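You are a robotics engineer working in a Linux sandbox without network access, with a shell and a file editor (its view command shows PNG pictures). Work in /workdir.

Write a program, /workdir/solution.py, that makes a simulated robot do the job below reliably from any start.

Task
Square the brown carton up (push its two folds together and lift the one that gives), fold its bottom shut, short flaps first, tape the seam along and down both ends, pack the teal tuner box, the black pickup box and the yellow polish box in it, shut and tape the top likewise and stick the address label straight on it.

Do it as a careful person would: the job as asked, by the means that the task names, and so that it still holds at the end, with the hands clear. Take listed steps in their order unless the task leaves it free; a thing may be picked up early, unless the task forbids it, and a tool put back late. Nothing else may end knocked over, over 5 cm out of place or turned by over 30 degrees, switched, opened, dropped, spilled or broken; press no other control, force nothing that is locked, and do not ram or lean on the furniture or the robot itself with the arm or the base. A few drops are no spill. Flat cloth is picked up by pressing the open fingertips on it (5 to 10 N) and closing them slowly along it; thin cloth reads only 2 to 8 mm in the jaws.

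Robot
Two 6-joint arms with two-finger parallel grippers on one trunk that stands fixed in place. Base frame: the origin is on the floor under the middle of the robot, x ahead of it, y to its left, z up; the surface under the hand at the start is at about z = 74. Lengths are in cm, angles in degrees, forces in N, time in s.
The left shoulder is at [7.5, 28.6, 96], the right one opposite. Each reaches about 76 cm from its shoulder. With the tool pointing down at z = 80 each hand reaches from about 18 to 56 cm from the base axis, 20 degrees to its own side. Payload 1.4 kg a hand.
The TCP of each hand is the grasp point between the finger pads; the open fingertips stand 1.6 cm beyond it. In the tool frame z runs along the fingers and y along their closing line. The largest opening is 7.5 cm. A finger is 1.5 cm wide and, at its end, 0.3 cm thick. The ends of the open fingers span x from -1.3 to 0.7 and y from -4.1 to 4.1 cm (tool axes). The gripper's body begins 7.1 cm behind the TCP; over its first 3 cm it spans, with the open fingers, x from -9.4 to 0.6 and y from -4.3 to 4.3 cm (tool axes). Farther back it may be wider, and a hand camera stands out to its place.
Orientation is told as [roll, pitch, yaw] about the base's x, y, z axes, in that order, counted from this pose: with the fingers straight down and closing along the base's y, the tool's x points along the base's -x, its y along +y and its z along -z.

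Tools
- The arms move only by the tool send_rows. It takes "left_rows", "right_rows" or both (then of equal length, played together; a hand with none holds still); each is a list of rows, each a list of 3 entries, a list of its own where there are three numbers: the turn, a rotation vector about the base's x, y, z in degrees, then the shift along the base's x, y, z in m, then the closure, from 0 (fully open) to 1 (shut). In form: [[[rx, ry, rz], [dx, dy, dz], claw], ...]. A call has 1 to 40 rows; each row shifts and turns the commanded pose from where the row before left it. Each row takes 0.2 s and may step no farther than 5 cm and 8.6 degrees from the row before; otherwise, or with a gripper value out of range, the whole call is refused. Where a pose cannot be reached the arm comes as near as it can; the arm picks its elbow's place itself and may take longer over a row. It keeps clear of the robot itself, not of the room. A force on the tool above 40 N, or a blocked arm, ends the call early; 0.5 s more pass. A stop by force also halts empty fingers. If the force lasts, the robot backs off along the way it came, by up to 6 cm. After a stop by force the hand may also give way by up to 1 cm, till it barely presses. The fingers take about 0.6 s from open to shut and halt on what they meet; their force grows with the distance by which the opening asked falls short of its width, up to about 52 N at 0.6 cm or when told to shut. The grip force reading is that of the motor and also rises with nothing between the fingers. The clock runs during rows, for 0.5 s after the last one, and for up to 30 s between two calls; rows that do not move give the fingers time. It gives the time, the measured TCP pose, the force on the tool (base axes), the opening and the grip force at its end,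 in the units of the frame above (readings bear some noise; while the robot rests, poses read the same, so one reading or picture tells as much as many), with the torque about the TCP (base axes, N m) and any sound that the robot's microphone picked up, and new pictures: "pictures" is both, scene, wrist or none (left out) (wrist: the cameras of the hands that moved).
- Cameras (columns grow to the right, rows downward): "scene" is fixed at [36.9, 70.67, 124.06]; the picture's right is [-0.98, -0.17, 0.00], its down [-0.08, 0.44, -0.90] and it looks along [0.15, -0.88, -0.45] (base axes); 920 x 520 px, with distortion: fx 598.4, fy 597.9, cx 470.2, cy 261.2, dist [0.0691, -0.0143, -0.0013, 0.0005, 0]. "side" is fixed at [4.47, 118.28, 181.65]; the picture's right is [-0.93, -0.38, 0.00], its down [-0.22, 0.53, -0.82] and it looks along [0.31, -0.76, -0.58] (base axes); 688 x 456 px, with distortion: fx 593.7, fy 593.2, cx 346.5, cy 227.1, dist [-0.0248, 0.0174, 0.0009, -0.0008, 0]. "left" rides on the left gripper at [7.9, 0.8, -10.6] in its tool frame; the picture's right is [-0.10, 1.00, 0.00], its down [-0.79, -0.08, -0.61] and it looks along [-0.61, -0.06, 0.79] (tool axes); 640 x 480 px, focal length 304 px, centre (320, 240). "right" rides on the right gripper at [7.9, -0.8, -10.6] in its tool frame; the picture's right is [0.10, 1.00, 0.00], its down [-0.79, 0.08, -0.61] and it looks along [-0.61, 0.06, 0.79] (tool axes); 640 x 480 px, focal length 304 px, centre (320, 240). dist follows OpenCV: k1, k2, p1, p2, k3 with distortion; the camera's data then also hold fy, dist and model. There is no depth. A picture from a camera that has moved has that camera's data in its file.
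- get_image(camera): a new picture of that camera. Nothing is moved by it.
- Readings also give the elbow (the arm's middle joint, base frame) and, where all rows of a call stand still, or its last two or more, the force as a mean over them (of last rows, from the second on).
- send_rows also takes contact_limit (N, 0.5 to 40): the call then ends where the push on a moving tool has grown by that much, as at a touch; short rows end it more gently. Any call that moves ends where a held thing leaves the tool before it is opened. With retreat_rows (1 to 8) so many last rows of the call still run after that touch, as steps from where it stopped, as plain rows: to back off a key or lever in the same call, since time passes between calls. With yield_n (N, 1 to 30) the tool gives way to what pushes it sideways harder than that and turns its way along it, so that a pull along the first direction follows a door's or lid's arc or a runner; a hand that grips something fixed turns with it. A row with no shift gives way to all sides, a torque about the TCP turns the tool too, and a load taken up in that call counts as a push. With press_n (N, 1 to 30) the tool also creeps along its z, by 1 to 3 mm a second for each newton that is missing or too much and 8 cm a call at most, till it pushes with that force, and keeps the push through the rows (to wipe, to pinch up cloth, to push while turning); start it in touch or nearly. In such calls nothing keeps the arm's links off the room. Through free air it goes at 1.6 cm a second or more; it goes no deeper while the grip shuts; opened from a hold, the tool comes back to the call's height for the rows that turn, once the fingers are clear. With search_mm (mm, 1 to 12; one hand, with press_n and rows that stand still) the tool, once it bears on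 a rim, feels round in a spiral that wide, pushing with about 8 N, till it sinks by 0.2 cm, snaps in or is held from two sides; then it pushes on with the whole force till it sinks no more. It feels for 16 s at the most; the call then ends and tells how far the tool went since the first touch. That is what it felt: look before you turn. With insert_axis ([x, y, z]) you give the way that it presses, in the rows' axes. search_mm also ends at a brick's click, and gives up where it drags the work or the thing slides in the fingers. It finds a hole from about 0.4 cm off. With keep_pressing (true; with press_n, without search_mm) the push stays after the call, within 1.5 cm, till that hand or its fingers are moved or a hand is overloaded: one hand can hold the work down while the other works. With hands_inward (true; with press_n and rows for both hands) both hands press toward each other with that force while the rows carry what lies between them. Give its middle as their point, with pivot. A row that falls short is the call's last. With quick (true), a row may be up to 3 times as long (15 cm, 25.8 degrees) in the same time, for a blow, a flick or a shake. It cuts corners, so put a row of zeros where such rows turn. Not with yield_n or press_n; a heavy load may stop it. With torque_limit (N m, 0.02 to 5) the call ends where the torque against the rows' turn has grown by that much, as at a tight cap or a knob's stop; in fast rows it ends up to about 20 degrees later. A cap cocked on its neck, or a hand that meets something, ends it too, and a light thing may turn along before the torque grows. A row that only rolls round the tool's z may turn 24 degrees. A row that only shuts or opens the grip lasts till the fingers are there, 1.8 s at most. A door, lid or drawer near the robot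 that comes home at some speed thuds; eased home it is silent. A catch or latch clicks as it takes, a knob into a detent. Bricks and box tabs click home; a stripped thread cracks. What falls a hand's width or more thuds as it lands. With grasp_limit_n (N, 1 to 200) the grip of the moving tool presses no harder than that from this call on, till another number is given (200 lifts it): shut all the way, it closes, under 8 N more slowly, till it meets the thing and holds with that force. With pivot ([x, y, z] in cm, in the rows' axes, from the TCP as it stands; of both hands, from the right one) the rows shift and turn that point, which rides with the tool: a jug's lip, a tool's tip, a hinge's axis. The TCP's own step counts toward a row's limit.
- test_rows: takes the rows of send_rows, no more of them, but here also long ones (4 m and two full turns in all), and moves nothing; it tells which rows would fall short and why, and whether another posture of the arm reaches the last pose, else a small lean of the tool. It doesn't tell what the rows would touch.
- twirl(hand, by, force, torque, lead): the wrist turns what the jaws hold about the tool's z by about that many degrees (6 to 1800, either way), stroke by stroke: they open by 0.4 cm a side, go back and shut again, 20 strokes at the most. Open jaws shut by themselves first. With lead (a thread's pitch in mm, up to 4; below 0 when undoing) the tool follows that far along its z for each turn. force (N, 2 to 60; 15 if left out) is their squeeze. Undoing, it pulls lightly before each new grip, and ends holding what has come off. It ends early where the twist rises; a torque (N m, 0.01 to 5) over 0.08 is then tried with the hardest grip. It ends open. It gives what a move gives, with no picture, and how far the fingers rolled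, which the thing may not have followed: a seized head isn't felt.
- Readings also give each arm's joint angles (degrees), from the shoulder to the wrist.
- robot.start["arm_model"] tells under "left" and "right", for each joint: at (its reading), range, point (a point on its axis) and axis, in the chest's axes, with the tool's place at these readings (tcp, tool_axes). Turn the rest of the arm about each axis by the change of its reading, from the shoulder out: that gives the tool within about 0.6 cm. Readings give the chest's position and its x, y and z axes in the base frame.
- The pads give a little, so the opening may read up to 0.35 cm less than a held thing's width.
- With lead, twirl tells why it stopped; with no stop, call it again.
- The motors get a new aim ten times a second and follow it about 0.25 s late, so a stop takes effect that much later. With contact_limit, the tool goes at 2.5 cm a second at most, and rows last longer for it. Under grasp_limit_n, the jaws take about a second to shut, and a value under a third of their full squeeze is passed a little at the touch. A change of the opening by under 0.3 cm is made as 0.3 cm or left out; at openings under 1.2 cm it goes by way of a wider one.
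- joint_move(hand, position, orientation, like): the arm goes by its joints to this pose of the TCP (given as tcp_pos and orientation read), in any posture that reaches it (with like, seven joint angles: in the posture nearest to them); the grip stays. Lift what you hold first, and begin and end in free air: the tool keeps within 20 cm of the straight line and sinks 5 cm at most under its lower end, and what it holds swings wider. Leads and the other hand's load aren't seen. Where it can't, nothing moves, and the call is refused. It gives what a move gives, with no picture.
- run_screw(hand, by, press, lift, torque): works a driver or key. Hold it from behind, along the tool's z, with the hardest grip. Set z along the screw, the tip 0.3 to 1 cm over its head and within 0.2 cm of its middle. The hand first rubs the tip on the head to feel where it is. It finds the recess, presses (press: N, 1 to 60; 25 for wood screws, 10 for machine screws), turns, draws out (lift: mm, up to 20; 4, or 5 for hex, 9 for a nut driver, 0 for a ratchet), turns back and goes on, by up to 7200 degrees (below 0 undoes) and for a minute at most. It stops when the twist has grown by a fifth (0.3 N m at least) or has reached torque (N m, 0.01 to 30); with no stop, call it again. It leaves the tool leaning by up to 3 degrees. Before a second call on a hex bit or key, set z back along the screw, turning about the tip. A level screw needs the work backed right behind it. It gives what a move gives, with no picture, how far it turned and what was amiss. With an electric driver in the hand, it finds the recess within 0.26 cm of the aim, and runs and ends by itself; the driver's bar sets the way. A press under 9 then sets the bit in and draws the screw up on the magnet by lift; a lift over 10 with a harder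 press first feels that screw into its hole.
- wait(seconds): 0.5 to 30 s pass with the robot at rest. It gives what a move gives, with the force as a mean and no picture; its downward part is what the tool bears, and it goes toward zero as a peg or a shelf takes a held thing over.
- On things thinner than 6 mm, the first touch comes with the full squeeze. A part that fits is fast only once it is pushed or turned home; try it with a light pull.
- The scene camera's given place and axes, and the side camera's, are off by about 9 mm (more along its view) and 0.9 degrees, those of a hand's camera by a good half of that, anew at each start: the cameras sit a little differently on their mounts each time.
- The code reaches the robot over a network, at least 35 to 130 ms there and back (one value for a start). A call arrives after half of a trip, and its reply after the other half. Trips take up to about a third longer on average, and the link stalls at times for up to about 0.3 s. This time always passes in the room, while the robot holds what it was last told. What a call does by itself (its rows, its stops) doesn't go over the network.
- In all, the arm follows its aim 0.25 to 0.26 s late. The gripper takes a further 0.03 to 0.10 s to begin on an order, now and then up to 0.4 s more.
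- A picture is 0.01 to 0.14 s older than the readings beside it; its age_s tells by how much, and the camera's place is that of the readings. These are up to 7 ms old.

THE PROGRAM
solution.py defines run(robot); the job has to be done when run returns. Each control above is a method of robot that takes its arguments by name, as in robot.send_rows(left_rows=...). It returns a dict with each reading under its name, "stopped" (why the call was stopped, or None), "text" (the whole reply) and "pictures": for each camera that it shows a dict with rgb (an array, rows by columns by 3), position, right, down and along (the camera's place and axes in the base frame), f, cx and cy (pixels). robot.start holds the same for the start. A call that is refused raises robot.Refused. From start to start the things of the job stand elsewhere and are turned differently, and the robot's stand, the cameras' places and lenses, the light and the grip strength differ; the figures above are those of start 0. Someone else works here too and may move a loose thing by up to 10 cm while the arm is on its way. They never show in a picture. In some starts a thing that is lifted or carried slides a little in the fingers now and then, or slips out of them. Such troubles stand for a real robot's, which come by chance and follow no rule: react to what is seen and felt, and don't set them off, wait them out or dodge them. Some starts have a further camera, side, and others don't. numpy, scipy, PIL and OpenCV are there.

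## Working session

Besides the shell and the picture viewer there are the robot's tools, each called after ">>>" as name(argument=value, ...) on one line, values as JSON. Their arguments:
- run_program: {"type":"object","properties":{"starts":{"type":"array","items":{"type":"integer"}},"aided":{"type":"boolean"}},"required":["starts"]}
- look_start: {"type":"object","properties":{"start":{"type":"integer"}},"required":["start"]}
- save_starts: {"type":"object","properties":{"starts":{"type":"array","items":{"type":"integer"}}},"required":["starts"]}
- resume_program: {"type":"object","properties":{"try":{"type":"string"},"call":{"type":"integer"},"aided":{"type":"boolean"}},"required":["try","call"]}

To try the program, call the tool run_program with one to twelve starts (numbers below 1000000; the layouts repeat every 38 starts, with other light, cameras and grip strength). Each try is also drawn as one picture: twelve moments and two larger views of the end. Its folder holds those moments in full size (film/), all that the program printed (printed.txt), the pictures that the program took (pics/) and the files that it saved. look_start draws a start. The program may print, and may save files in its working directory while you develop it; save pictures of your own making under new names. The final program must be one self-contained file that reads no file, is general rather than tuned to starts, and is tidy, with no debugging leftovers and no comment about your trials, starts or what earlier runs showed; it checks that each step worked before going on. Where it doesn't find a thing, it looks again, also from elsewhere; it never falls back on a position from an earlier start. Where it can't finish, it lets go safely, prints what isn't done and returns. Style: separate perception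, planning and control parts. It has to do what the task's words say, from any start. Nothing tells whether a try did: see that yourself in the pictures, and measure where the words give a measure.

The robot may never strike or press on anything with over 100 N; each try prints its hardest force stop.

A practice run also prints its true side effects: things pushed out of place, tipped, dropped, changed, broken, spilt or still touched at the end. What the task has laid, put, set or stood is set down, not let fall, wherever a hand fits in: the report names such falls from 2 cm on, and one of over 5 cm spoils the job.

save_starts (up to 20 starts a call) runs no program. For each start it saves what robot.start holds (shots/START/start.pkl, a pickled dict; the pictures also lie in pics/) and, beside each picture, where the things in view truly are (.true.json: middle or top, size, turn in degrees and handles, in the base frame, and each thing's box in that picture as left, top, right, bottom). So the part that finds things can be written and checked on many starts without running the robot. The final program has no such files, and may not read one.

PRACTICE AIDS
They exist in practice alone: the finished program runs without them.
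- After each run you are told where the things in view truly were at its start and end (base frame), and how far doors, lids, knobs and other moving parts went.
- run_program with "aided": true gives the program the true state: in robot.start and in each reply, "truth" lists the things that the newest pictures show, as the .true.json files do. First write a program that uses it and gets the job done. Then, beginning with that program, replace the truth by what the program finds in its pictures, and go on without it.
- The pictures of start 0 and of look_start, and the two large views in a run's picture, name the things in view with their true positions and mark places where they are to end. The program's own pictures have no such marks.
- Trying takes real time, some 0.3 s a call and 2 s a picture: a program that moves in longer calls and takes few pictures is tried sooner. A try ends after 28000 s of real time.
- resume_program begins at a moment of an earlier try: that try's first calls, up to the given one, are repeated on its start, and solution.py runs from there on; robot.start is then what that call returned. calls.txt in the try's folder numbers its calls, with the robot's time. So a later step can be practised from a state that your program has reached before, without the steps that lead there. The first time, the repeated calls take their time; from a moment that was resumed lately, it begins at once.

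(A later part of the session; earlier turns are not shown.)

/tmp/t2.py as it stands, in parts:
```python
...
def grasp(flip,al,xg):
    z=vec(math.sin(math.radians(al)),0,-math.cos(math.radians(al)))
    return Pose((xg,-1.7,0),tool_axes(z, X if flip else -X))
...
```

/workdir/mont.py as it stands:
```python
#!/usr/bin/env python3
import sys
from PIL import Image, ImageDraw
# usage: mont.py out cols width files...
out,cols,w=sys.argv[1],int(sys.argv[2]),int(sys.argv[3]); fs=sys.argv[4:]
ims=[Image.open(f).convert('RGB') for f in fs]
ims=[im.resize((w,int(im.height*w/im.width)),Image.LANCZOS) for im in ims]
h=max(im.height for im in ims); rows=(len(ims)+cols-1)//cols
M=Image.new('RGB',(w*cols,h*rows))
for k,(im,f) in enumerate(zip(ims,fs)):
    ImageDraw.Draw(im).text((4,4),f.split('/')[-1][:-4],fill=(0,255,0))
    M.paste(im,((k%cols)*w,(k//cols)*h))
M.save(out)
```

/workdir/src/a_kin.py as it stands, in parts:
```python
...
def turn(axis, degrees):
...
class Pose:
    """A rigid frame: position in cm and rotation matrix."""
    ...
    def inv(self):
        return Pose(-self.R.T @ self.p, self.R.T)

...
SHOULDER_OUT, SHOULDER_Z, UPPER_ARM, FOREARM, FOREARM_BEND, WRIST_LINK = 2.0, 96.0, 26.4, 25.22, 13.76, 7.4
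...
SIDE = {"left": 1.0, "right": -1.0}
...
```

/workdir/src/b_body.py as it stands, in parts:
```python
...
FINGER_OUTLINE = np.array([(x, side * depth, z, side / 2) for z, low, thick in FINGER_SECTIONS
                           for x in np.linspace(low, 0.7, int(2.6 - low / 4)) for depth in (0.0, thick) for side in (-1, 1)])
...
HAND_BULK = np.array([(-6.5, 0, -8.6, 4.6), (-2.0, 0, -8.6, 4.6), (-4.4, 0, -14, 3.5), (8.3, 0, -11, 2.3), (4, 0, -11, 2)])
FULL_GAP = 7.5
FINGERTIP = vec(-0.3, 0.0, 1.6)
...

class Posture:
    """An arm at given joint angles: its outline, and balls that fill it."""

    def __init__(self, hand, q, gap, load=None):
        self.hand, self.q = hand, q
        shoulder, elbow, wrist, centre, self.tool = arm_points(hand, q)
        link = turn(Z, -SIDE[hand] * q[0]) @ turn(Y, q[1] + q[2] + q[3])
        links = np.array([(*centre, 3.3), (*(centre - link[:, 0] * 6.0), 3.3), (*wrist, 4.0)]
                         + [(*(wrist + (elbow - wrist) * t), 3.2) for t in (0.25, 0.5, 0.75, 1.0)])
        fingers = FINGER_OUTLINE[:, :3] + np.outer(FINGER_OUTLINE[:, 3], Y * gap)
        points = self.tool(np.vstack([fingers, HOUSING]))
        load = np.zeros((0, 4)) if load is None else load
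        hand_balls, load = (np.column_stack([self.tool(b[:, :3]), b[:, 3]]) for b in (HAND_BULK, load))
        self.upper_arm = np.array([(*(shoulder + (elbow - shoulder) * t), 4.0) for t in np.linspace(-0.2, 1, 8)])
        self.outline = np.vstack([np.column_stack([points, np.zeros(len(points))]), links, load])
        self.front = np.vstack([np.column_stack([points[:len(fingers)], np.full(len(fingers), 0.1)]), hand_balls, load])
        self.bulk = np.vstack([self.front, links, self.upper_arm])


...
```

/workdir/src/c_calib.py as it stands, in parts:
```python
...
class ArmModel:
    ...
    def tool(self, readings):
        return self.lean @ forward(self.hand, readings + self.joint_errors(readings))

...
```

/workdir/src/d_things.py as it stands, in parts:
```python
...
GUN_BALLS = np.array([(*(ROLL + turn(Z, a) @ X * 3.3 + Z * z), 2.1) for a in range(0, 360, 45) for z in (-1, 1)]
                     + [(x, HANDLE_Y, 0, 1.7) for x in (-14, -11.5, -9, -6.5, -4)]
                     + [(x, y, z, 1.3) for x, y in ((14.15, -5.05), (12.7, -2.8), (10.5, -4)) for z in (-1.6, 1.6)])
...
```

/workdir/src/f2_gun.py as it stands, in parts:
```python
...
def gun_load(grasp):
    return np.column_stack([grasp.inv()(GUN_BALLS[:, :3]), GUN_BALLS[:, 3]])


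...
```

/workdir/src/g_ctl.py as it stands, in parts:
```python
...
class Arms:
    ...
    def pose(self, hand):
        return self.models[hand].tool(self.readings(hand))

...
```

```bash
cd /workdir && cat src/c_calib.py
```

```text
# ---------------------------------------------------------------- perception: the arms' own errors

CAMERA_MOUNT = {"left": Pose((7.95, 0.78, -10.65), from_rotvec((-28.45, -31.34, 91.8))),
                "right": Pose((7.95, -0.78, -10.65), from_rotvec((-30.6, -27.7, 81.12)))}
GRIPPER_OUTLINE = np.array([(228, 180), (252, 215), (250, 372), (290, 372), (294, 326), (372, 322), (364, 186),
                            (396, 170), (456, 246), (528, 304), (558, 360), (512, 480), (118, 480), (115, 404),
                            (60, 345), (158, 272)])
GEAR_PLAY = vec(0.0, 0.11, 0.11, 0.11, 0.13, 0.0)
GEAR_GIVE = vec(0.0, 0.03, 0.03, 0.28, 0.22, 0.0)


def joint_axes(hand, q):
    """A point on each joint's axis, the axes and the tool pose."""
    s = SIDE[hand]
    shoulder, elbow, wrist, centre, tool = arm_points(hand, q)
    heading = turn(Z, -s * q[0])
    swing = heading @ turn(Y, q[1] + q[2] + q[3])[:, 0]
    points = np.array([arm_base(hand), shoulder, elbow, wrist, centre, centre])
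    return points, np.array([-s * Z, heading[:, 1], heading[:, 1], heading[:, 1], -s * swing, -s * tool.R[:, 2]]), tool


def joint_torques(hand, q, force, at):
    """Torques in N m that a force on the tool puts on the joints."""
    points, axes, _ = joint_axes(hand, q)
    return (np.cross(at - points, force) * axes).sum(axis=1) / 100


def weight_torques(hand, q):
    points, axes, tool = joint_axes(hand, q)
    masses = ((2, 1.4, (points[1] + points[2]) / 2), (3, 1.0, (points[2] + points[3]) / 2), (3, 0.45, points[3]),
              (4, 0.4, points[4]), (6, 0.7, tool(-3.5, 0, -9)))
    torques = np.zeros(6)
    for joints, mass, at in masses:
        lever = at - points[:joints]
        torques[:joints] += 0.0981 * mass * (lever[:, 0] * axes[:joints, 1] - lever[:, 1] * axes[:joints, 0])
    return torques


class ArmModel:
    """Links an arm's readings to where its tool and camera truly are."""

    SPREAD = vec(1.0, 1.0, 1.0, 1.0, 1.0, 3.0, 0.35, 0.35, 0.35, 0.4, 0.4, 0.4, 0.4, 0.8)

    def __init__(self, hand, errors=None):
        self.hand = hand
        self.errors = np.zeros(14) if errors is None else np.array(errors, float)
        nominal = CAMERA_MOUNT[hand]
        self.mount = Pose(nominal.p + self.errors[6:9], from_rotvec(self.errors[9:12]) @ nominal.R)
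        self.lean = Pose().turned(X, self.errors[12], arm_base(hand)).turned(Y, self.errors[13], arm_base(hand))

    def joint_errors(self, q):
        torques = weight_torques(self.hand, q)
        return self.errors[:6] + GEAR_PLAY * np.tanh(torques / 0.05) + GEAR_GIVE * torques

    def tool(self, readings):
        return self.lean @ forward(self.hand, readings + self.joint_errors(readings))

    def camera(self, readings):
        return self.tool(readings) @ self.mount

    def readings(self, pose):
        q = inverse(self.hand, self.lean.inv() @ pose)
        return None if q is None else q - self.joint_errors(q)


class View:
    """One picture of a hand camera with the joint readings at which it was taken."""

    def __init__(self, hand, picture, readings, model):
        self.hand = hand
        self.rgb = np.ascontiguousarray(picture["rgb"], np.uint8)
        self.f, self.centre = float(picture["f"]), vec(picture["cx"] - 0.5, picture["cy"] - 0.5)
        self.readings = readings
        self.pose = model.camera(readings)
        outline = GRIPPER_OUTLINE if hand == "left" else GRIPPER_OUTLINE * (-1, 1) + (640, 0)
        self.free = cv2.fillPoly(np.ones(self.rgb.shape[:2], np.uint8), [outline.astype(np.int32)], 0)

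    def project(self, points):
        local = self.pose.inv()(points)
        return self.centre + self.f * local[..., :2] / np.maximum(local[..., 2:], 0.5)

    def local_rays(self, pixels):
        flat = (np.asarray(pixels, float) - self.centre) / self.f
        rays = np.concatenate([flat, np.ones(flat.shape[:-1] + (1,))], axis=-1)
        return rays / np.linalg.norm(rays, axis=-1, keepdims=True)


def match_features(views):
    """Corresponding points of all pairs of views: the views' numbers and the rays in the cameras' frames."""
    sift = cv2.SIFT_create(1500, contrastThreshold=0.012)
    rays, codes = [], []
    for view in views:
        spots, code = sift.detectAndCompute(cv2.cvtColor(view.rgb, cv2.COLOR_RGB2GRAY), view.free)
        code = np.ones((0, 128), np.float32) if code is None else code
        rays.append(view.local_rays(np.reshape([spot.pt for spot in spots], (-1, 2)) - 0.25))
        codes.append(np.sqrt(code / code.sum(axis=1, keepdims=True)))
    found = []
    for i, j in itertools.combinations(range(len(views)), 2):
        if min(len(codes[i]), len(codes[j])) < 20:
            continue
        likeness = codes[i] @ codes[j].T
        rows, best, back = np.arange(len(likeness)), likeness.argmax(axis=1), likeness.argmax(axis=0)
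        first = 1 - likeness[rows, best]
        likeness[rows, best] = 0
        keep = rows[(first < 0.6 * (1 - likeness.max(axis=1))) & (back[best] == rows)]
        if len(keep) >= 12:
            found.append(np.column_stack([np.full(len(keep), i), np.full(len(keep), j), rays[i][keep], rays[j][best[keep]]]))
    found = np.vstack(found) if found else np.zeros((0, 8))
    return found[:, 0].astype(int), found[:, 1].astype(int), found[:, 2:5], found[:, 5:]


def ray_misses(cameras, matches):
    """By what angle matched rays miss each other, and how that changes with both cameras' poses."""
    i, j, a, b = matches
    places, axes = np.array([c.p for c in cameras]), np.array([c.R for c in cameras])
    a, b = np.einsum("nij,nj->ni", axes[i], a), np.einsum("nij,nj->ni", axes[j], b)
    base = places[j] - places[i]
    ta, bt, ab = np.cross(base, a), np.cross(b, base), np.cross(a, b)
    norm = np.sqrt((ta ** 2 + bt ** 2).sum(axis=1, keepdims=True)) + 1e-6
    miss = (base * ab).sum(axis=1, keepdims=True) / norm
    by_shift = ab / norm - miss * base / (base ** 2).sum(axis=1, keepdims=True)
    slopes = np.zeros((len(i), len(cameras), 6))
    slopes[np.arange(len(i)), i] = np.hstack([-by_shift, np.radians(np.cross(a, bt) / norm)])
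    slopes[np.arange(len(i)), j] = np.hstack([by_shift, np.radians(np.cross(b, ta) / norm)])
    return miss[:, 0], slopes.reshape(len(i), -1)


def table_misses(cameras, matches):
    """By what angles matched rays miss each other on the table top, and how that changes with both cameras' poses."""
    places, axes = np.array([c.p for c in cameras]), np.array([c.R for c in cameras])
    count = len(matches[0])
    miss, length, slopes = np.zeros((count, 2)), np.zeros(count), np.zeros((count, 2, len(cameras), 6))
    for sign, k, rays in ((1, matches[0], matches[2]), (-1, matches[1], matches[3])):
        rays = np.einsum("nij,nj->ni", axes[k], rays)
        depth = (TABLE_Z - places[k, 2]) / rays[:, 2]
        by_shift = np.eye(3)[:2] - rays[:, :2, None] * Z / rays[:, 2, None, None]
        by_turn = np.radians(np.cross(rays[:, None], by_shift)) * depth[:, None, None]
        slopes[np.arange(count), :, k] = sign * np.concatenate([by_shift, by_turn], axis=2)
        miss += sign * (places[k] + rays * depth[:, None])[:, :2]
        length += (depth / rays[:, 2]) ** 2
    length = np.sqrt(length)
    return (miss / length[:, None]).ravel(), (slopes / length[:, None, None, None]).reshape(2 * count, -1)


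def triangulate(cameras, matches):
    """Places of the matched points, and which of them were seen from well apart."""
    i, j, a, b = matches
    places, axes = np.array([c.p for c in cameras]), np.array([c.R for c in cameras])
    a, b = np.einsum("nij,nj->ni", axes[i], a), np.einsum("nij,nj->ni", axes[j], b)
    across = np.cross(a, b)
    size = (across ** 2).sum(axis=1)
    depth = (np.cross(places[j] - places[i], b) * across).sum(axis=1) / (size + 1e-12)
    return places[i] + a * depth[:, None], (size > 0.03) & (depth > 8) & (depth < 70)


def table_matches(cameras, matches):
    """Those matches that lie in the most crowded level plane near the table's height."""
    points, sure = triangulate(cameras, matches)
    sure &= (np.abs(ray_misses(cameras, matches)[0]) < 0.003) & (np.abs(points[:, 2] - TABLE_Z) < 2.5)
    around = np.column_stack([np.ones(len(points)), points[:, :2] - (45, 0)])
    planes = np.array(list(itertools.product(TABLE_Z + np.arange(-1.5, 1.5, 0.1), *[np.arange(-0.03, 0.031, 0.005)] * 2)))
    sample = np.flatnonzero(sure)[::max(1, sure.sum() // 600)]
    heights = points[sample, 2:] - around[sample] @ planes.T
    plane = planes[(np.exp(-(heights / 0.15) ** 2) - (heights < -0.4)).sum(axis=0).argmax()]
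    return tuple(part[sure & (np.abs(points[:, 2] - around @ plane) < 0.25)] for part in matches)


def calibrate(views, matches):
    """Fits both arms' joint and camera errors to the matched rays and the table. Returns the models and sound points."""
    count = len(views)
    spread = np.concatenate([ArmModel.SPREAD] * 2 + [vec(0.05, 0.05, 0.05, 0.1, 0.1, 0.1)] * count)
    chain = np.hstack([np.zeros((6 * count, 28)), np.eye(6 * count)])
    first = {hand: 14 * k for k, hand in enumerate(SIDE)}
    for n, view in enumerate(views):
        nominal = ArmModel(view.hand).camera(view.readings)
        for k, step in enumerate(np.eye(14) * 0.1):
            moved = ArmModel(view.hand, step).camera(view.readings)
            chain[6 * n:6 * n + 6, first[view.hand] + k] = 10 * np.r_[moved.p - nominal.p, rotvec(moved.R @ nominal.R.T)]
    x, on_table = np.zeros(len(spread)), None
    for step in range(34):
        models = {hand: ArmModel(hand, x[k:k + 14]) for hand, k in first.items()}
        cameras = [models[view.hand].camera(view.readings) for view in views]
        cameras = [Pose(c.p + d[:3], from_rotvec(d[3:]) @ c.R) for c, d in zip(cameras, x[28:].reshape(-1, 6))]
        if step in (24, 29):
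            on_table = table_matches(cameras, matches)
        terms = [(*ray_misses(cameras, matches), max(0.0025, 0.1 * 0.8 ** step))]
        if on_table and len(on_table[0]):
            terms.append((*table_misses(cameras, on_table), 0.01 if step < 27 else 0.0025))
        normal, pull = np.diag(spread ** -2), x / spread ** 2
        for miss, slopes, scale in terms:
            weight = 1 / (1 + (miss / scale) ** 2) / scale
            slopes *= weight[:, None]
            normal += chain.T @ (slopes.T @ slopes) @ chain
            pull += chain.T @ (slopes.T @ (miss * weight))
        x -= np.linalg.solve(normal, pull)
    for view, camera in zip(views, cameras):
        view.pose = camera
    points, sure = triangulate(cameras, matches)
    return models, points[sure & (np.abs(terms[0][0]) < 0.003)]
```

```bash
cd /workdir && ls runs | tail -8 && ls runs/055*/ runs/055*/pics | head -70 && cat runs/055*/log.txt | cut -c1-200 | head -90
```

```text
048_start35
049_start35
050_start35
051_start35
052_start35
053_start35
054_start35
055_start35
runs/055_start35/:
calls.txt
film
film.png
log.txt
pics
printed.txt
replies.pkl
solution.py

runs/055_start35/pics:
187_left.json
187_left.png
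190_scene.json
190_scene.png
192_scene.json
192_scene.png
199_scene.json
199_scene.png
200_right.json
200_right.png
203_scene.json
203_scene.png
206_scene.json
206_scene.png
210_scene.json
210_scene.png
211_right.json
211_right.png
213_scene.json
213_scene.png
214_right.json
214_right.png
218_scene.json
218_scene.png
223_scene.json
223_scene.png
226_scene.json
226_scene.png
228_scene.json
228_scene.png
229_side.json
229_side.png
   carton [36.7, 5.8, 87.1] -143.1 90 wall 90.0 B [89.1, 89.1, 79.2, 78.9] T [1.1, None, 1.4, None]
right ease 1.42 z [ 0.29  0.62 -0.73] [ 0.29  0.62 -0.73] x [0.31 0.66 0.68] at [7.   2.6  5.27]
0 {'carton': (2.9, 331), 'margin': 51, 'own': 24.4, 'other': 2.3}
1 {'carton': (0.4, 330), 'margin': 50, 'own': 24.2, 'other': 3.2}
2 {'carton': (-0.1, 330), 'margin': 50, 'own': 24.2, 'other': 3.4}
3 {'carton': (-0.1, 330), 'margin': 56, 'own': 25.0, 'other': 3.0}
4 {'carton': (-0.1, 330), 'margin': 62, 'own': 25.5, 'other': 2.8}
5 {'carton': (-0.2, 331), 'margin': 64, 'own': 25.6, 'other': 3.0}
6 {'carton': (-0.3, 330), 'margin': 64, 'own': 25.6, 'other': 2.9}
7 {'carton': (-0.3, 330), 'margin': 65, 'own': 25.6, 'other': 3.6}
8 {'carton': (-0.3, 330), 'margin': 54, 'own': 25.8, 'other': 3.1}
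9 {'carton': (-0.3, 330), 'margin': 37, 'own': 25.2, 'other': 1.5}
10 {'carton': (-0.3, 330), 'margin': 27, 'own': 21.7, 'other': 2.9}
11 {'carton': (-0.2, 330), 'margin': 25, 'own': 21.5, 'other': 3.7}
12 {'carton': (-0.1, 330), 'margin': 25, 'own': 21.7, 'other': 4.0}
13 {'carton': (-0.2, 332), 'margin': 26, 'own': 22.6, 'other': 4.3}
14 {'carton': (-0.2, 332), 'margin': 26, 'own': 23.3, 'other': 5.6}
15 {'carton': (-0.9, 333), 'margin': 32, 'own': 25.2, 'other': 3.8}
16 {'carton': (-1.4, 332), 'margin': 38, 'own': 25.4, 'other': 2.4}
#4 t215 r tip [45.26  5.1  91.56] [ -2.  37. -80.] F [-2. -0. 27.] gap 0.0 
   carton [37.3, 5.4, 87.1] -143.1 90 wall 89.8 B [89.9, 89.9, 90.2, 88.8] T [1.1, None, -3.7, None]
R tip in K [5.85 2.44 3.86] felt [  2.41   1.58 -15.5 ]
#6 t221 l tip [ 41.35  15.87 119.69] [ 84. -52. -95.] F [ 1. -1. -8.] gap 2.18 
#7 t226 l tip [ 28.21 -13.24 106.34] [ -7. -79. -46.] F [-0.  2. -5.] gap 2.18 
     ['the right forearm leant on something, up to 11 N']
    roller [-15.53   1.6   -0.97] h 89 felt [-0.02 -1.25 -0.18] strain [-1.04  0.35  0.56] true [-0.12 -1.46  0.01]
#8 t227 l tip [ 28.36 -13.14 106.11] [ -9. -79. -44.] F [-1.  2. -4.] gap 2.18 
#9 t228 l tip [ 28.33 -13.23 106.27] [ -9. -79. -44.] F [-1.  2. -6.] gap 2.18 
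#10 t228 l tip [ 28.45 -13.29 106.56] [-11. -79. -42.] F [-2.  0. -4.] gap 2.18 
   carton [37.6, 5.0, 87.1] -143.1 90 wall 89.7 B [90.0, 90.0, 90.3, 90.3] T [1.1, None, -6.3, None]
    roller [-15.61   1.3   -0.79] h 88 felt [ 0.01 -1.28 -0.92] strain [-0.73 -0.15 -0.06] true [-0.09 -1.42 -0.12]
   carton [37.6, 5.0, 87.1] -143.1 90 wall 89.7 B [90.0, 90.0, 90.3, 90.3] T [1.1, None, -6.3, None]
#13 t230 l tip [ 30.35 -11.84 106.56] [-10. -80. -43.] F [ 1. -3. -5.] gap 2.18 
station 1
   carton [37.6, 5.0, 87.1] -143.1 90 wall 89.7 B [90.0, 90.0, 90.3, 90.3] T [1.1, None, -6.3, None]
    roller [-13.17   1.26  -0.8 ] h 88 felt [-0.07 -0.36  0.08] strain [-0.44 -0.11  0.1 ] true [-0.06 -1.51 -0.2 ]
#14 t230 l tip [ 30.85 -11.44 106.75] [ -6. -80. -47.] F [ 1. -4. -2.] gap 2.18 
station 2
   carton [37.6, 5.0, 87.1] -143.1 90 wall 89.7 B [90.0, 90.0, 90.3, 90.3] T [1.1, None, -6.2, None]
    roller [-12.23   1.18  -0.58] h 89 felt [ 2.66 -0.32 -0.27] strain [ 0.02  3.26 -2.6 ] true [-0.29 -1.51 -0.16]
#16 t232 l tip [ 30.83 -11.46 109.99] [ -6. -80. -48.] F [-1. -2. -7.] gap 2.18 
station 3
   carton [37.6, 5.1, 87.1] -143.1 90 wall 89.7 B [90.0, 90.0, 90.3, 90.3] T [1.1, None, -6.2, None]
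    roller [-12.31   1.19   2.67] h 89 felt [2.32 2.31 3.23] strain [ 0.03  3.37 -2.62] true [-0.27 -1.53 -0.21]
#17 t234 l tip [ 31.1  -11.38 112.76] [ -2. -80. -50.] F [ 1. -2. -6.] gap 2.18 
station 4
   carton [37.6, 5.1, 87.1] -143.1 90 wall 89.7 B [90.0, 90.0, 90.3, 90.3] T [1.1, None, -6.1, None]
    roller [-11.85   0.95   5.46] h 90 felt [1.85 1.69 1.66] strain [ 0.41  2.7  -2.02] true [-0.26 -1.61  0.05]
#19 t234 l tip [ 31.36 -10.99 113.29] [  0. -80. -53.] F [-1. -3. -1.] gap 2.18 
station 5
   carton [37.6, 5.1, 87.1] -143.1 90 wall 89.7 B [90.0, 90.0, 90.3, 90.3] T [1.1, None, -6.1, None]
    roller [-11.27   1.29   6.03] h 90 felt [ 2.06  1.97 -1.01] strain [ 2.79  2.54 -1.98] true [-0.27 -1.52 -0.08]
#20 t236 l tip [ 30.78 -10.41 111.03] [-11. -74. -43.] F [ 0. -3. -2.] gap 2.18 
station 6
   carton [37.6, 5.1, 87.1] -143.1 90 wall 89.7 B [90.0, 90.0, 90.3, 90.3] T [1.1, None, -6.1, None]
    roller [-12.39   4.07   3.95] h 87 felt [ 1.07 -2.64 -4.96] strain [ 0.37  1.09 -0.54] true [-0.19 -1.52 -0.17]
#21 t238 l tip [ 35.05  -6.67 110.08] [-44. -65. -14.] F [-7. -1. -7.] gap 2.18 
     ['heard: rip']
station 7
   carton [37.6, 5.1, 87.1] -144.1 90 wall 89.7 B [90.0, 90.0, 90.3, 90.3] T [1.1, None, -5.8, None]
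    roller [-11.42   5.41   3.27] h 73 felt [6.46 2.03 1.57] strain [-0.1   5.8  -6.96] true [-0.6  -1.48 -0.22]
   carton [37.6, 5.1, 87.1] -144.1 90 wall 89.7 B [90.0, 90.0, 90.3, 90.3] T [1.1, None, -5.8, None]
#24 t242 r tip [50.68 -0.17 92.83] [  2.  41. -77.] F [ 3.  2. 19.] gap 0.0 
   carton [45.5, 4.1, 87.1] -161.1 90 wall 89.9 B [89.3, 89.3, 83.2, 82.0] T [1.1, None, -0.7, None]
   carton [45.5, 4.1, 87.1] -161.1 90 wall 89.9 B [89.3, 89.3, 83.2, 82.0] T [1.1, None, -0.7, None]
#27 t246 l tip [ 43.46  -0.17 109.83] [-64. -51.   4.] F [-10.  -2.  -5.] gap 2.18 
station 8
   carton [46.3, 4.3, 87.2] -162.1 90 wall 87.6 B [89.6, 89.5, 83.4, 82.2] T [1.1, None, -0.7, None]
    roller [-13.39   7.45   4.75] h 54 felt [ 7.31 -0.74 -0.38] strain [-5.6   7.55 -7.  ] true [-0.35 -1.62 -0.12]
#28 t249 l tip [ 55.06   6.69 110.91] [-78. -49.  20.] F [-7. -1. -2.] gap 2.18 
     ['heard: snap']
station 9
   carton [47.4, 4.3, 87.1] -165.1 91 wall 87.6 B [89.7, 89.7, 89.7, 85.9] T [1.1, None, -1.3, None]
    roller [-2.1   6.98  6.26] h 52 felt [ 1.31  0.85 -3.5 ] strain [ 0.93  2.9  -3.07] true [ 0.08 -1.24  0.22]
#29 t253 l tip [ 63.37  12.87 108.22] [-83. -37.  24.] F [-7. -1. -2.] gap 2.18 
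station 10
   carton [47.4, 4.3, 87.1] -165.1 91 wall 87.6 B [89.7, 89.7, 89.9, 86.1] T [1.1, None, -1.3, None]
    roller [4.38 9.07 6.13] h 40 felt [ 0.51  0.38 -3.08] strain [ 0.87  1.54 -3.04] true [ 0.23 -1.22  0.27]
#31 t254 l tip [ 63.42  12.94 107.9 ] [-83. -35.  23.] F [-0. -0. -4.] gap 2.18 
station 11
   carton [47.4, 4.3, 87.1] -165.1 91 wall 87.6 B [89.7, 89.7, 89.9, 86.1] T [1.1, None, -1.3, None]
    roller [3.79 9.4  6.37] h 37 felt [-0.33  0.78 -0.36] strain [ 1.32 -0.23 -0.03] true [ 0.42 -1.16  0.14]
#32 t255 l tip [ 63.44  13.07 107.48] [-84. -33.  22.] F [-2. -1. -2.] gap 2.18 
station 12
   carton [47.4, 4.3, 87.1] -165.1 91 wall 87.6 B [89.7, 89.7, 89.9, 86.1] T [1.1, None, -1.3, None]
    roller [3.38 9.55 6.4 ] h 36 felt [-1.11 -0.91 -0.93] strain [ 1.31 -0.04  0.59] true [ 0.39 -1.12  0.08]
#33 t256 l tip [ 62.9   12.83 105.1 ] [-85. -26.  23.] F [ 0. -0.  6.] gap 2.18 
station 13
   carton [47.4, 4.3, 87.1] -165.1 91 wall 87.6 B [89.7, 89.7, 89.9, 86.1] T [1.1, None, -1.3, None]
    roller [1.2  9.12 6.01] h 28 felt [-1.78 -0.01 -8.35] strain [ 1.05  0.75 -7.1 ] true [ 0.43 -1.02  0.38]
```

View /workdir/pics/m.png

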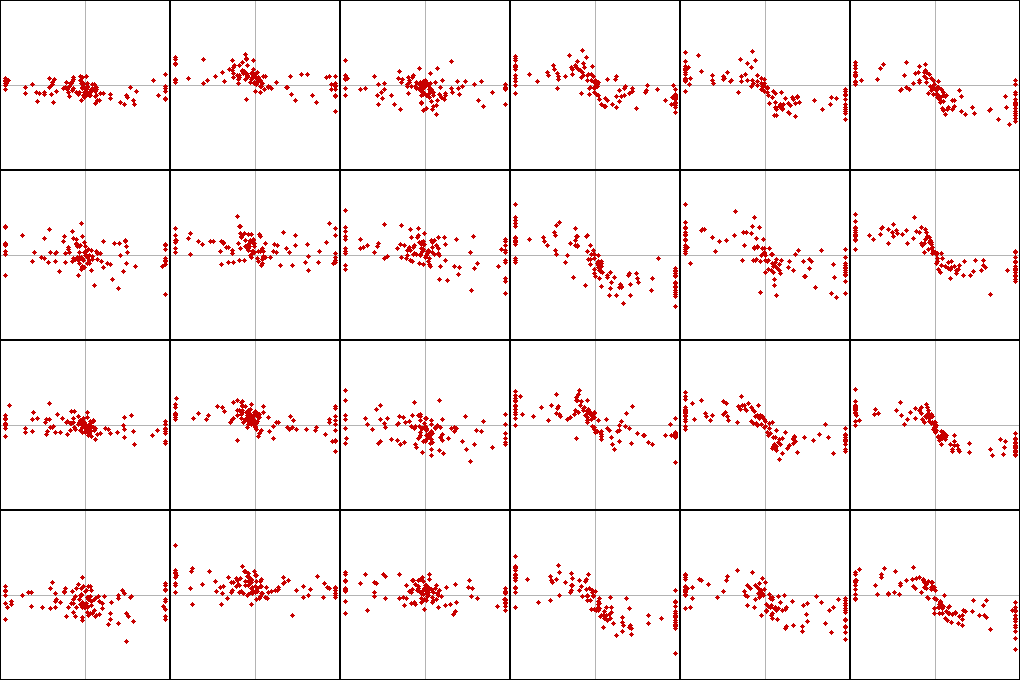

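```bash
cd /workdir && ls -t pics | head -5; ls -t /tmp/*.py | head -5; cat $(ls -t /tmp/*.py | head -1)
```

```text
m.png
m2.png
m_scene2.png
m_scene1.png
m_scene0.png
/tmp/p8.py
/tmp/p7.py
/tmp/p2.py
/tmp/p6.py
/tmp/p5.py
exec(open('/workdir/dev.py').read())
ims=[]
def ov(path,r):
    d=load(path); im=cv2.resize(d['rgb'],None,fx=2,fy=2,interpolation=cv2.INTER_CUBIC); P=campose(d)
    for h in SIDE:
        q=np.delete(np.array(r[h+'_joint angles']),2); p=Posture(h,q,r[h+'_finger_gap'])
        for b in p.bulk[len(FINGER_OUTLINE):]:
            uv=projd(d,b[None,:3])[0]*2; z=P.inv()(b[:3])[2]
            cv2.circle(im,tuple(uv.astype(int)),int(2*d['f']*b[3]/z),(0,255,0) if h=='left' else (255,0,0),1,cv2.LINE_AA)
    return im
R=dict((n,r) for n,r,t in replies('054_start35'))
ims.append(ov('/workdir/runs/054_start35/pics/162_scene.png',R[31])[0:760,600:1600])
ims.append(ov('/workdir/runs/054_start35/pics/184_scene.png',R[51])[0:760,600:1600])
save(grid(ims,2),'/tmp/m.png')
```

```bash
cd /workdir && python3 - <<'E'
s=open('src/b_body.py').read()
old=s[s.index("        link = turn(Z, -SIDE[hand] * q[0]) @ turn(Y, q[1] + q[2] + q[3])"):s.index("        fingers = FINGER_OUTLINE[:, :3]")]
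new='''        forearm = Pose(elbow, turn(Z, -SIDE[hand] * q[0]) @ turn(Y, q[1] + q[2]))
        link = Pose(wrist, forearm.R @ turn(Y, q[3]))
        links = np.vstack([placed(FOREARM_BULK, forearm), placed(WRIST_BULK, link)])
'''
s=s.replace(old,new)
s=s.replace("        hand_balls, load = (np.column_stack([self.tool(b[:, :3]), b[:, 3]]) for b in (HAND_BULK, load))\n","        hand_balls, load = placed(HAND_BULK, self.tool), placed(load, self.tool)\n")
s=s.replace("FULL_GAP = 7.5","""FOREARM_BULK = np.array([(0, 0, 0, 4.6), (-3.5, 0, 2.5, 4.6)] + [(-6, 0, z, 3.8) for z in (5.5, 8.5, 11.5, 14.5, 17.5, 21)])
WRIST_BULK = np.array([(0, 0, 0, 4.2), (-3, 0, 4, 3.6), (0, 0, WRIST_LINK, 3.3), (-4, 0, WRIST_LINK, 3.5), (-7, 0, WRIST_LINK, 3.6)])
FULL_GAP = 7.5""")
s=s.replace('''class Posture:''','''def placed(balls, pose):
    return np.column_stack([pose(balls[:, :3]), balls[:, 3]])


class Posture:''')
s=s.replace("self.upper_arm = np.array([(*(shoulder + (elbow - shoulder) * t), 4.0) for t in np.linspace(-0.2, 1, 8)])","self.upper_arm = np.array([(*(shoulder + (elbow - shoulder) * t), 4.0) for t in np.linspace(-0.2, 0.9, 9)])")
open('src/b_body.py','w').write(s)
s=open('src/f2_gun.py').read()
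s=s.replace("    return np.column_stack([grasp.inv()(GUN_BALLS[:, :3]), GUN_BALLS[:, 3]])","    return placed(GUN_BALLS, grasp.inv())")
open('src/f2_gun.py','w').write(s)
E
python3 /tmp/p8.py; ls runs/054_start35/pics | tr '\n' ' '
```

```text
125_left.json 125_left.png 128_scene.json 128_scene.png 141_scene.json 141_scene.png 147_scene.json 147_scene.png 151_scene.json 151_scene.png 162_scene.json 162_scene.png 166_left.json 166_left.png 171_left.json 171_left.png 172_scene.json 172_scene.png 177_left.json 177_left.png 180_scene.json 180_scene.png 182_scene.json 182_scene.png 184_scene.json 184_scene.png 185_left.json 185_left.png 
```

View /tmp/m.png

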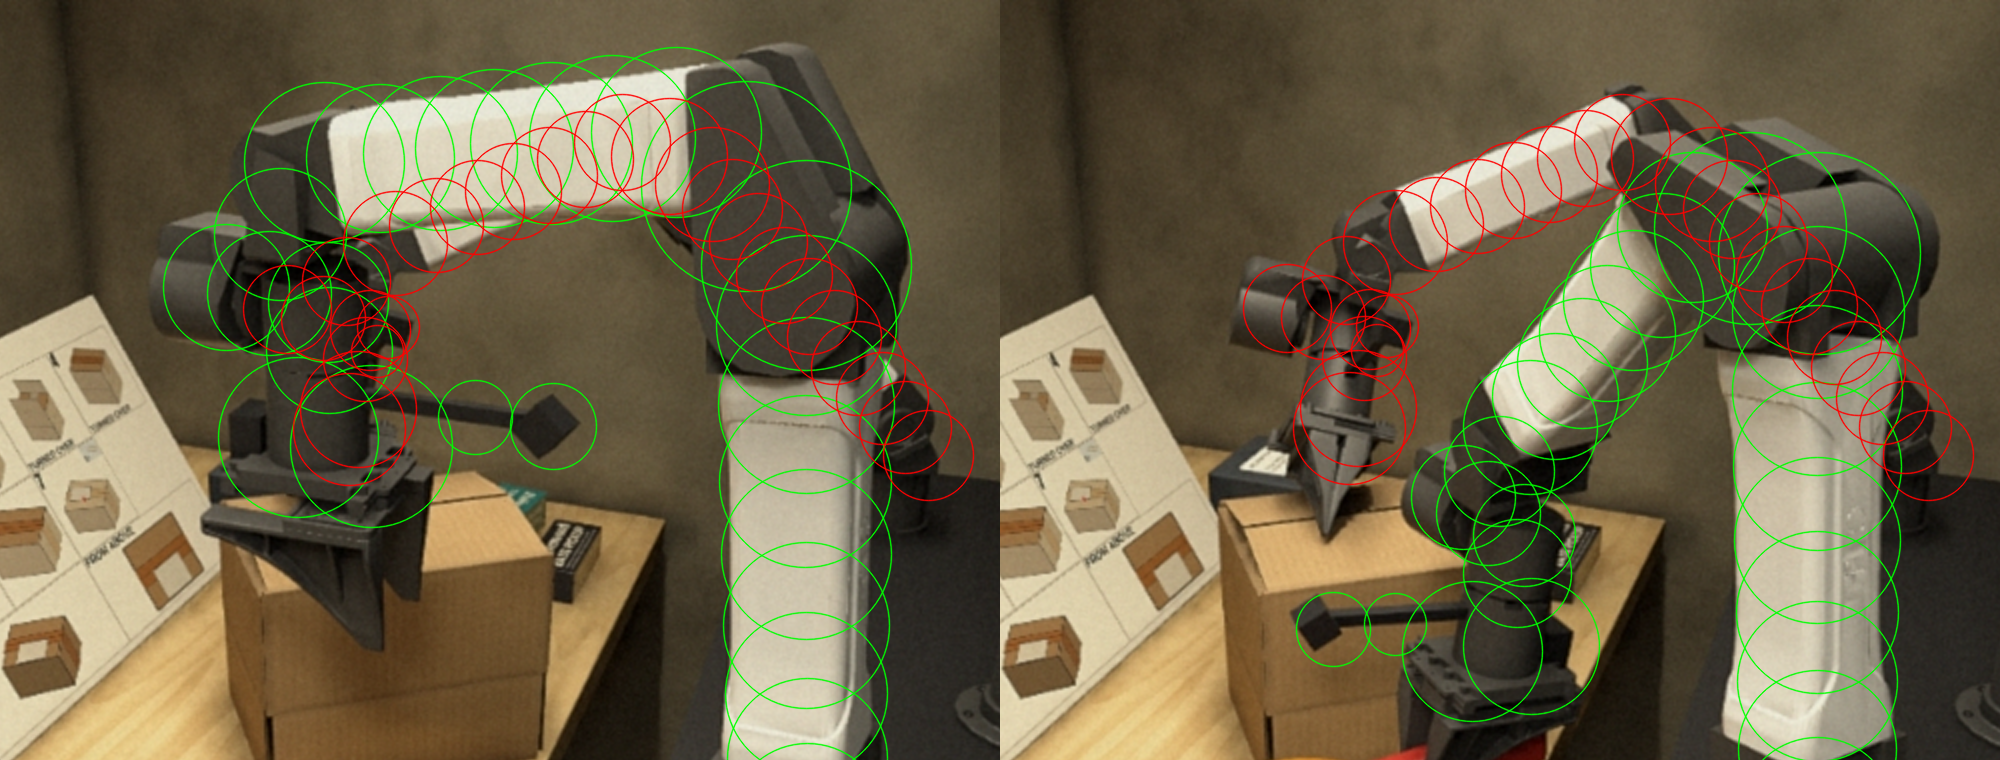

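```bash
cd /workdir && sed -i 's/^FOREARM_BULK = .*/FOREARM_BULK = np.array([(0, 0, 0, 4.5), (-3, 0, 1.5, 4.3), (-6, 0, 2.5, 4.1)] + [(-6, 0, z, 3.6) for z in (6, 9, 12, 15, 18, 21)])/' src/b_body.py && P=runs/055_start35/pics && python3 mont.py /tmp/m.png 3 640 $P/200_right.png $P/211_right.png $P/214_right.png $P/206_scene.png $P/228_scene.png $P/229_side.png; tail -22 runs/055*/log.txt | cut -c1-170
```

```text
   carton [47.4, 4.3, 87.1] -165.1 91 wall 87.6 B [89.7, 89.7, 89.9, 86.1] T [1.1, None, -1.3, None]
    roller [3.38 9.55 6.4 ] h 36 felt [-1.11 -0.91 -0.93] strain [ 1.31 -0.04  0.59] true [ 0.39 -1.12  0.08]
#33 t256 l tip [ 62.9   12.83 105.1 ] [-85. -26.  23.] F [ 0. -0.  6.] gap 2.18 
station 13
   carton [47.4, 4.3, 87.1] -165.1 91 wall 87.6 B [89.7, 89.7, 89.9, 86.1] T [1.1, None, -1.3, None]
    roller [1.2  9.12 6.01] h 28 felt [-1.78 -0.01 -8.35] strain [ 1.05  0.75 -7.1 ] true [ 0.43 -1.02  0.38]
#34 t258 l tip [ 62.69  12.9  103.29] [-85. -22.  23.] F [ 4.  2. 10.] gap 2.21 
station 14
   carton [47.5, 4.1, 87.1] -165.1 91 wall 87.6 B [89.8, 89.8, 90.1, 86.2] T [1.1, None, -2.4, None]
    roller [0.07 9.24 5.59] h 23 felt [ -3.56  -1.64 -13.59] strain [  0.88   1.33 -12.05] true [ 0.55 -0.87  0.57]
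#36 t260 l tip [ 59.79  10.66 107.16] [-84. -37.  24.] F [ 4.  8. 12.] gap 2.23 
station 15
   carton [47.6, 3.6, 87.1] -165.1 91 wall 87.6 B [90.0, 90.0, 90.3, 86.4] T [1.1, None, -5.5, None]
    roller [0.13 8.58 5.34] h 39 felt [ -4.96  -2.62 -20.44] strain [  4.37   0.46 -13.22] true [ 0.46 -0.81  0.76]
#37 t262 l tip [ 56.75   7.89 110.27] [-85. -52.  25.] F [ 1.  7. 17.] gap 2.28 
station 16
   carton [47.7, 3.5, 87.1] -165.1 91 wall 87.6 B [90.0, 90.0, 90.3, 86.5] T [1.1, None, -6.4, None]
    roller [0.78 7.36 5.29] h 55 felt [ -2.51  -1.71 -24.99] strain [  7.64   0.84 -12.61] true [ 0.12 -0.44  0.98]
#39 t264 l tip [ 59.29   9.85 109.6 ] [-83. -49.  22.] F [-4. -2. 15.] gap 2.33 
   carton [47.5, 3.9, 87.1] -165.1 91 wall 87.6 B [90.0, 90.0, 90.3, 86.3] T [1.1, None, -3.9, None]
   carton [47.5, 3.9, 87.1] -165.1 91 wall 87.6 B [90.0, 90.0, 90.3, 86.3] T [1.1, None, -3.9, None]
    roller [2.93 8.61 4.95] h 52 felt [  1.53   3.65 -21.32] strain [  3.41   4.84 -16.81] true [-0.37 -1.    1.09]
```

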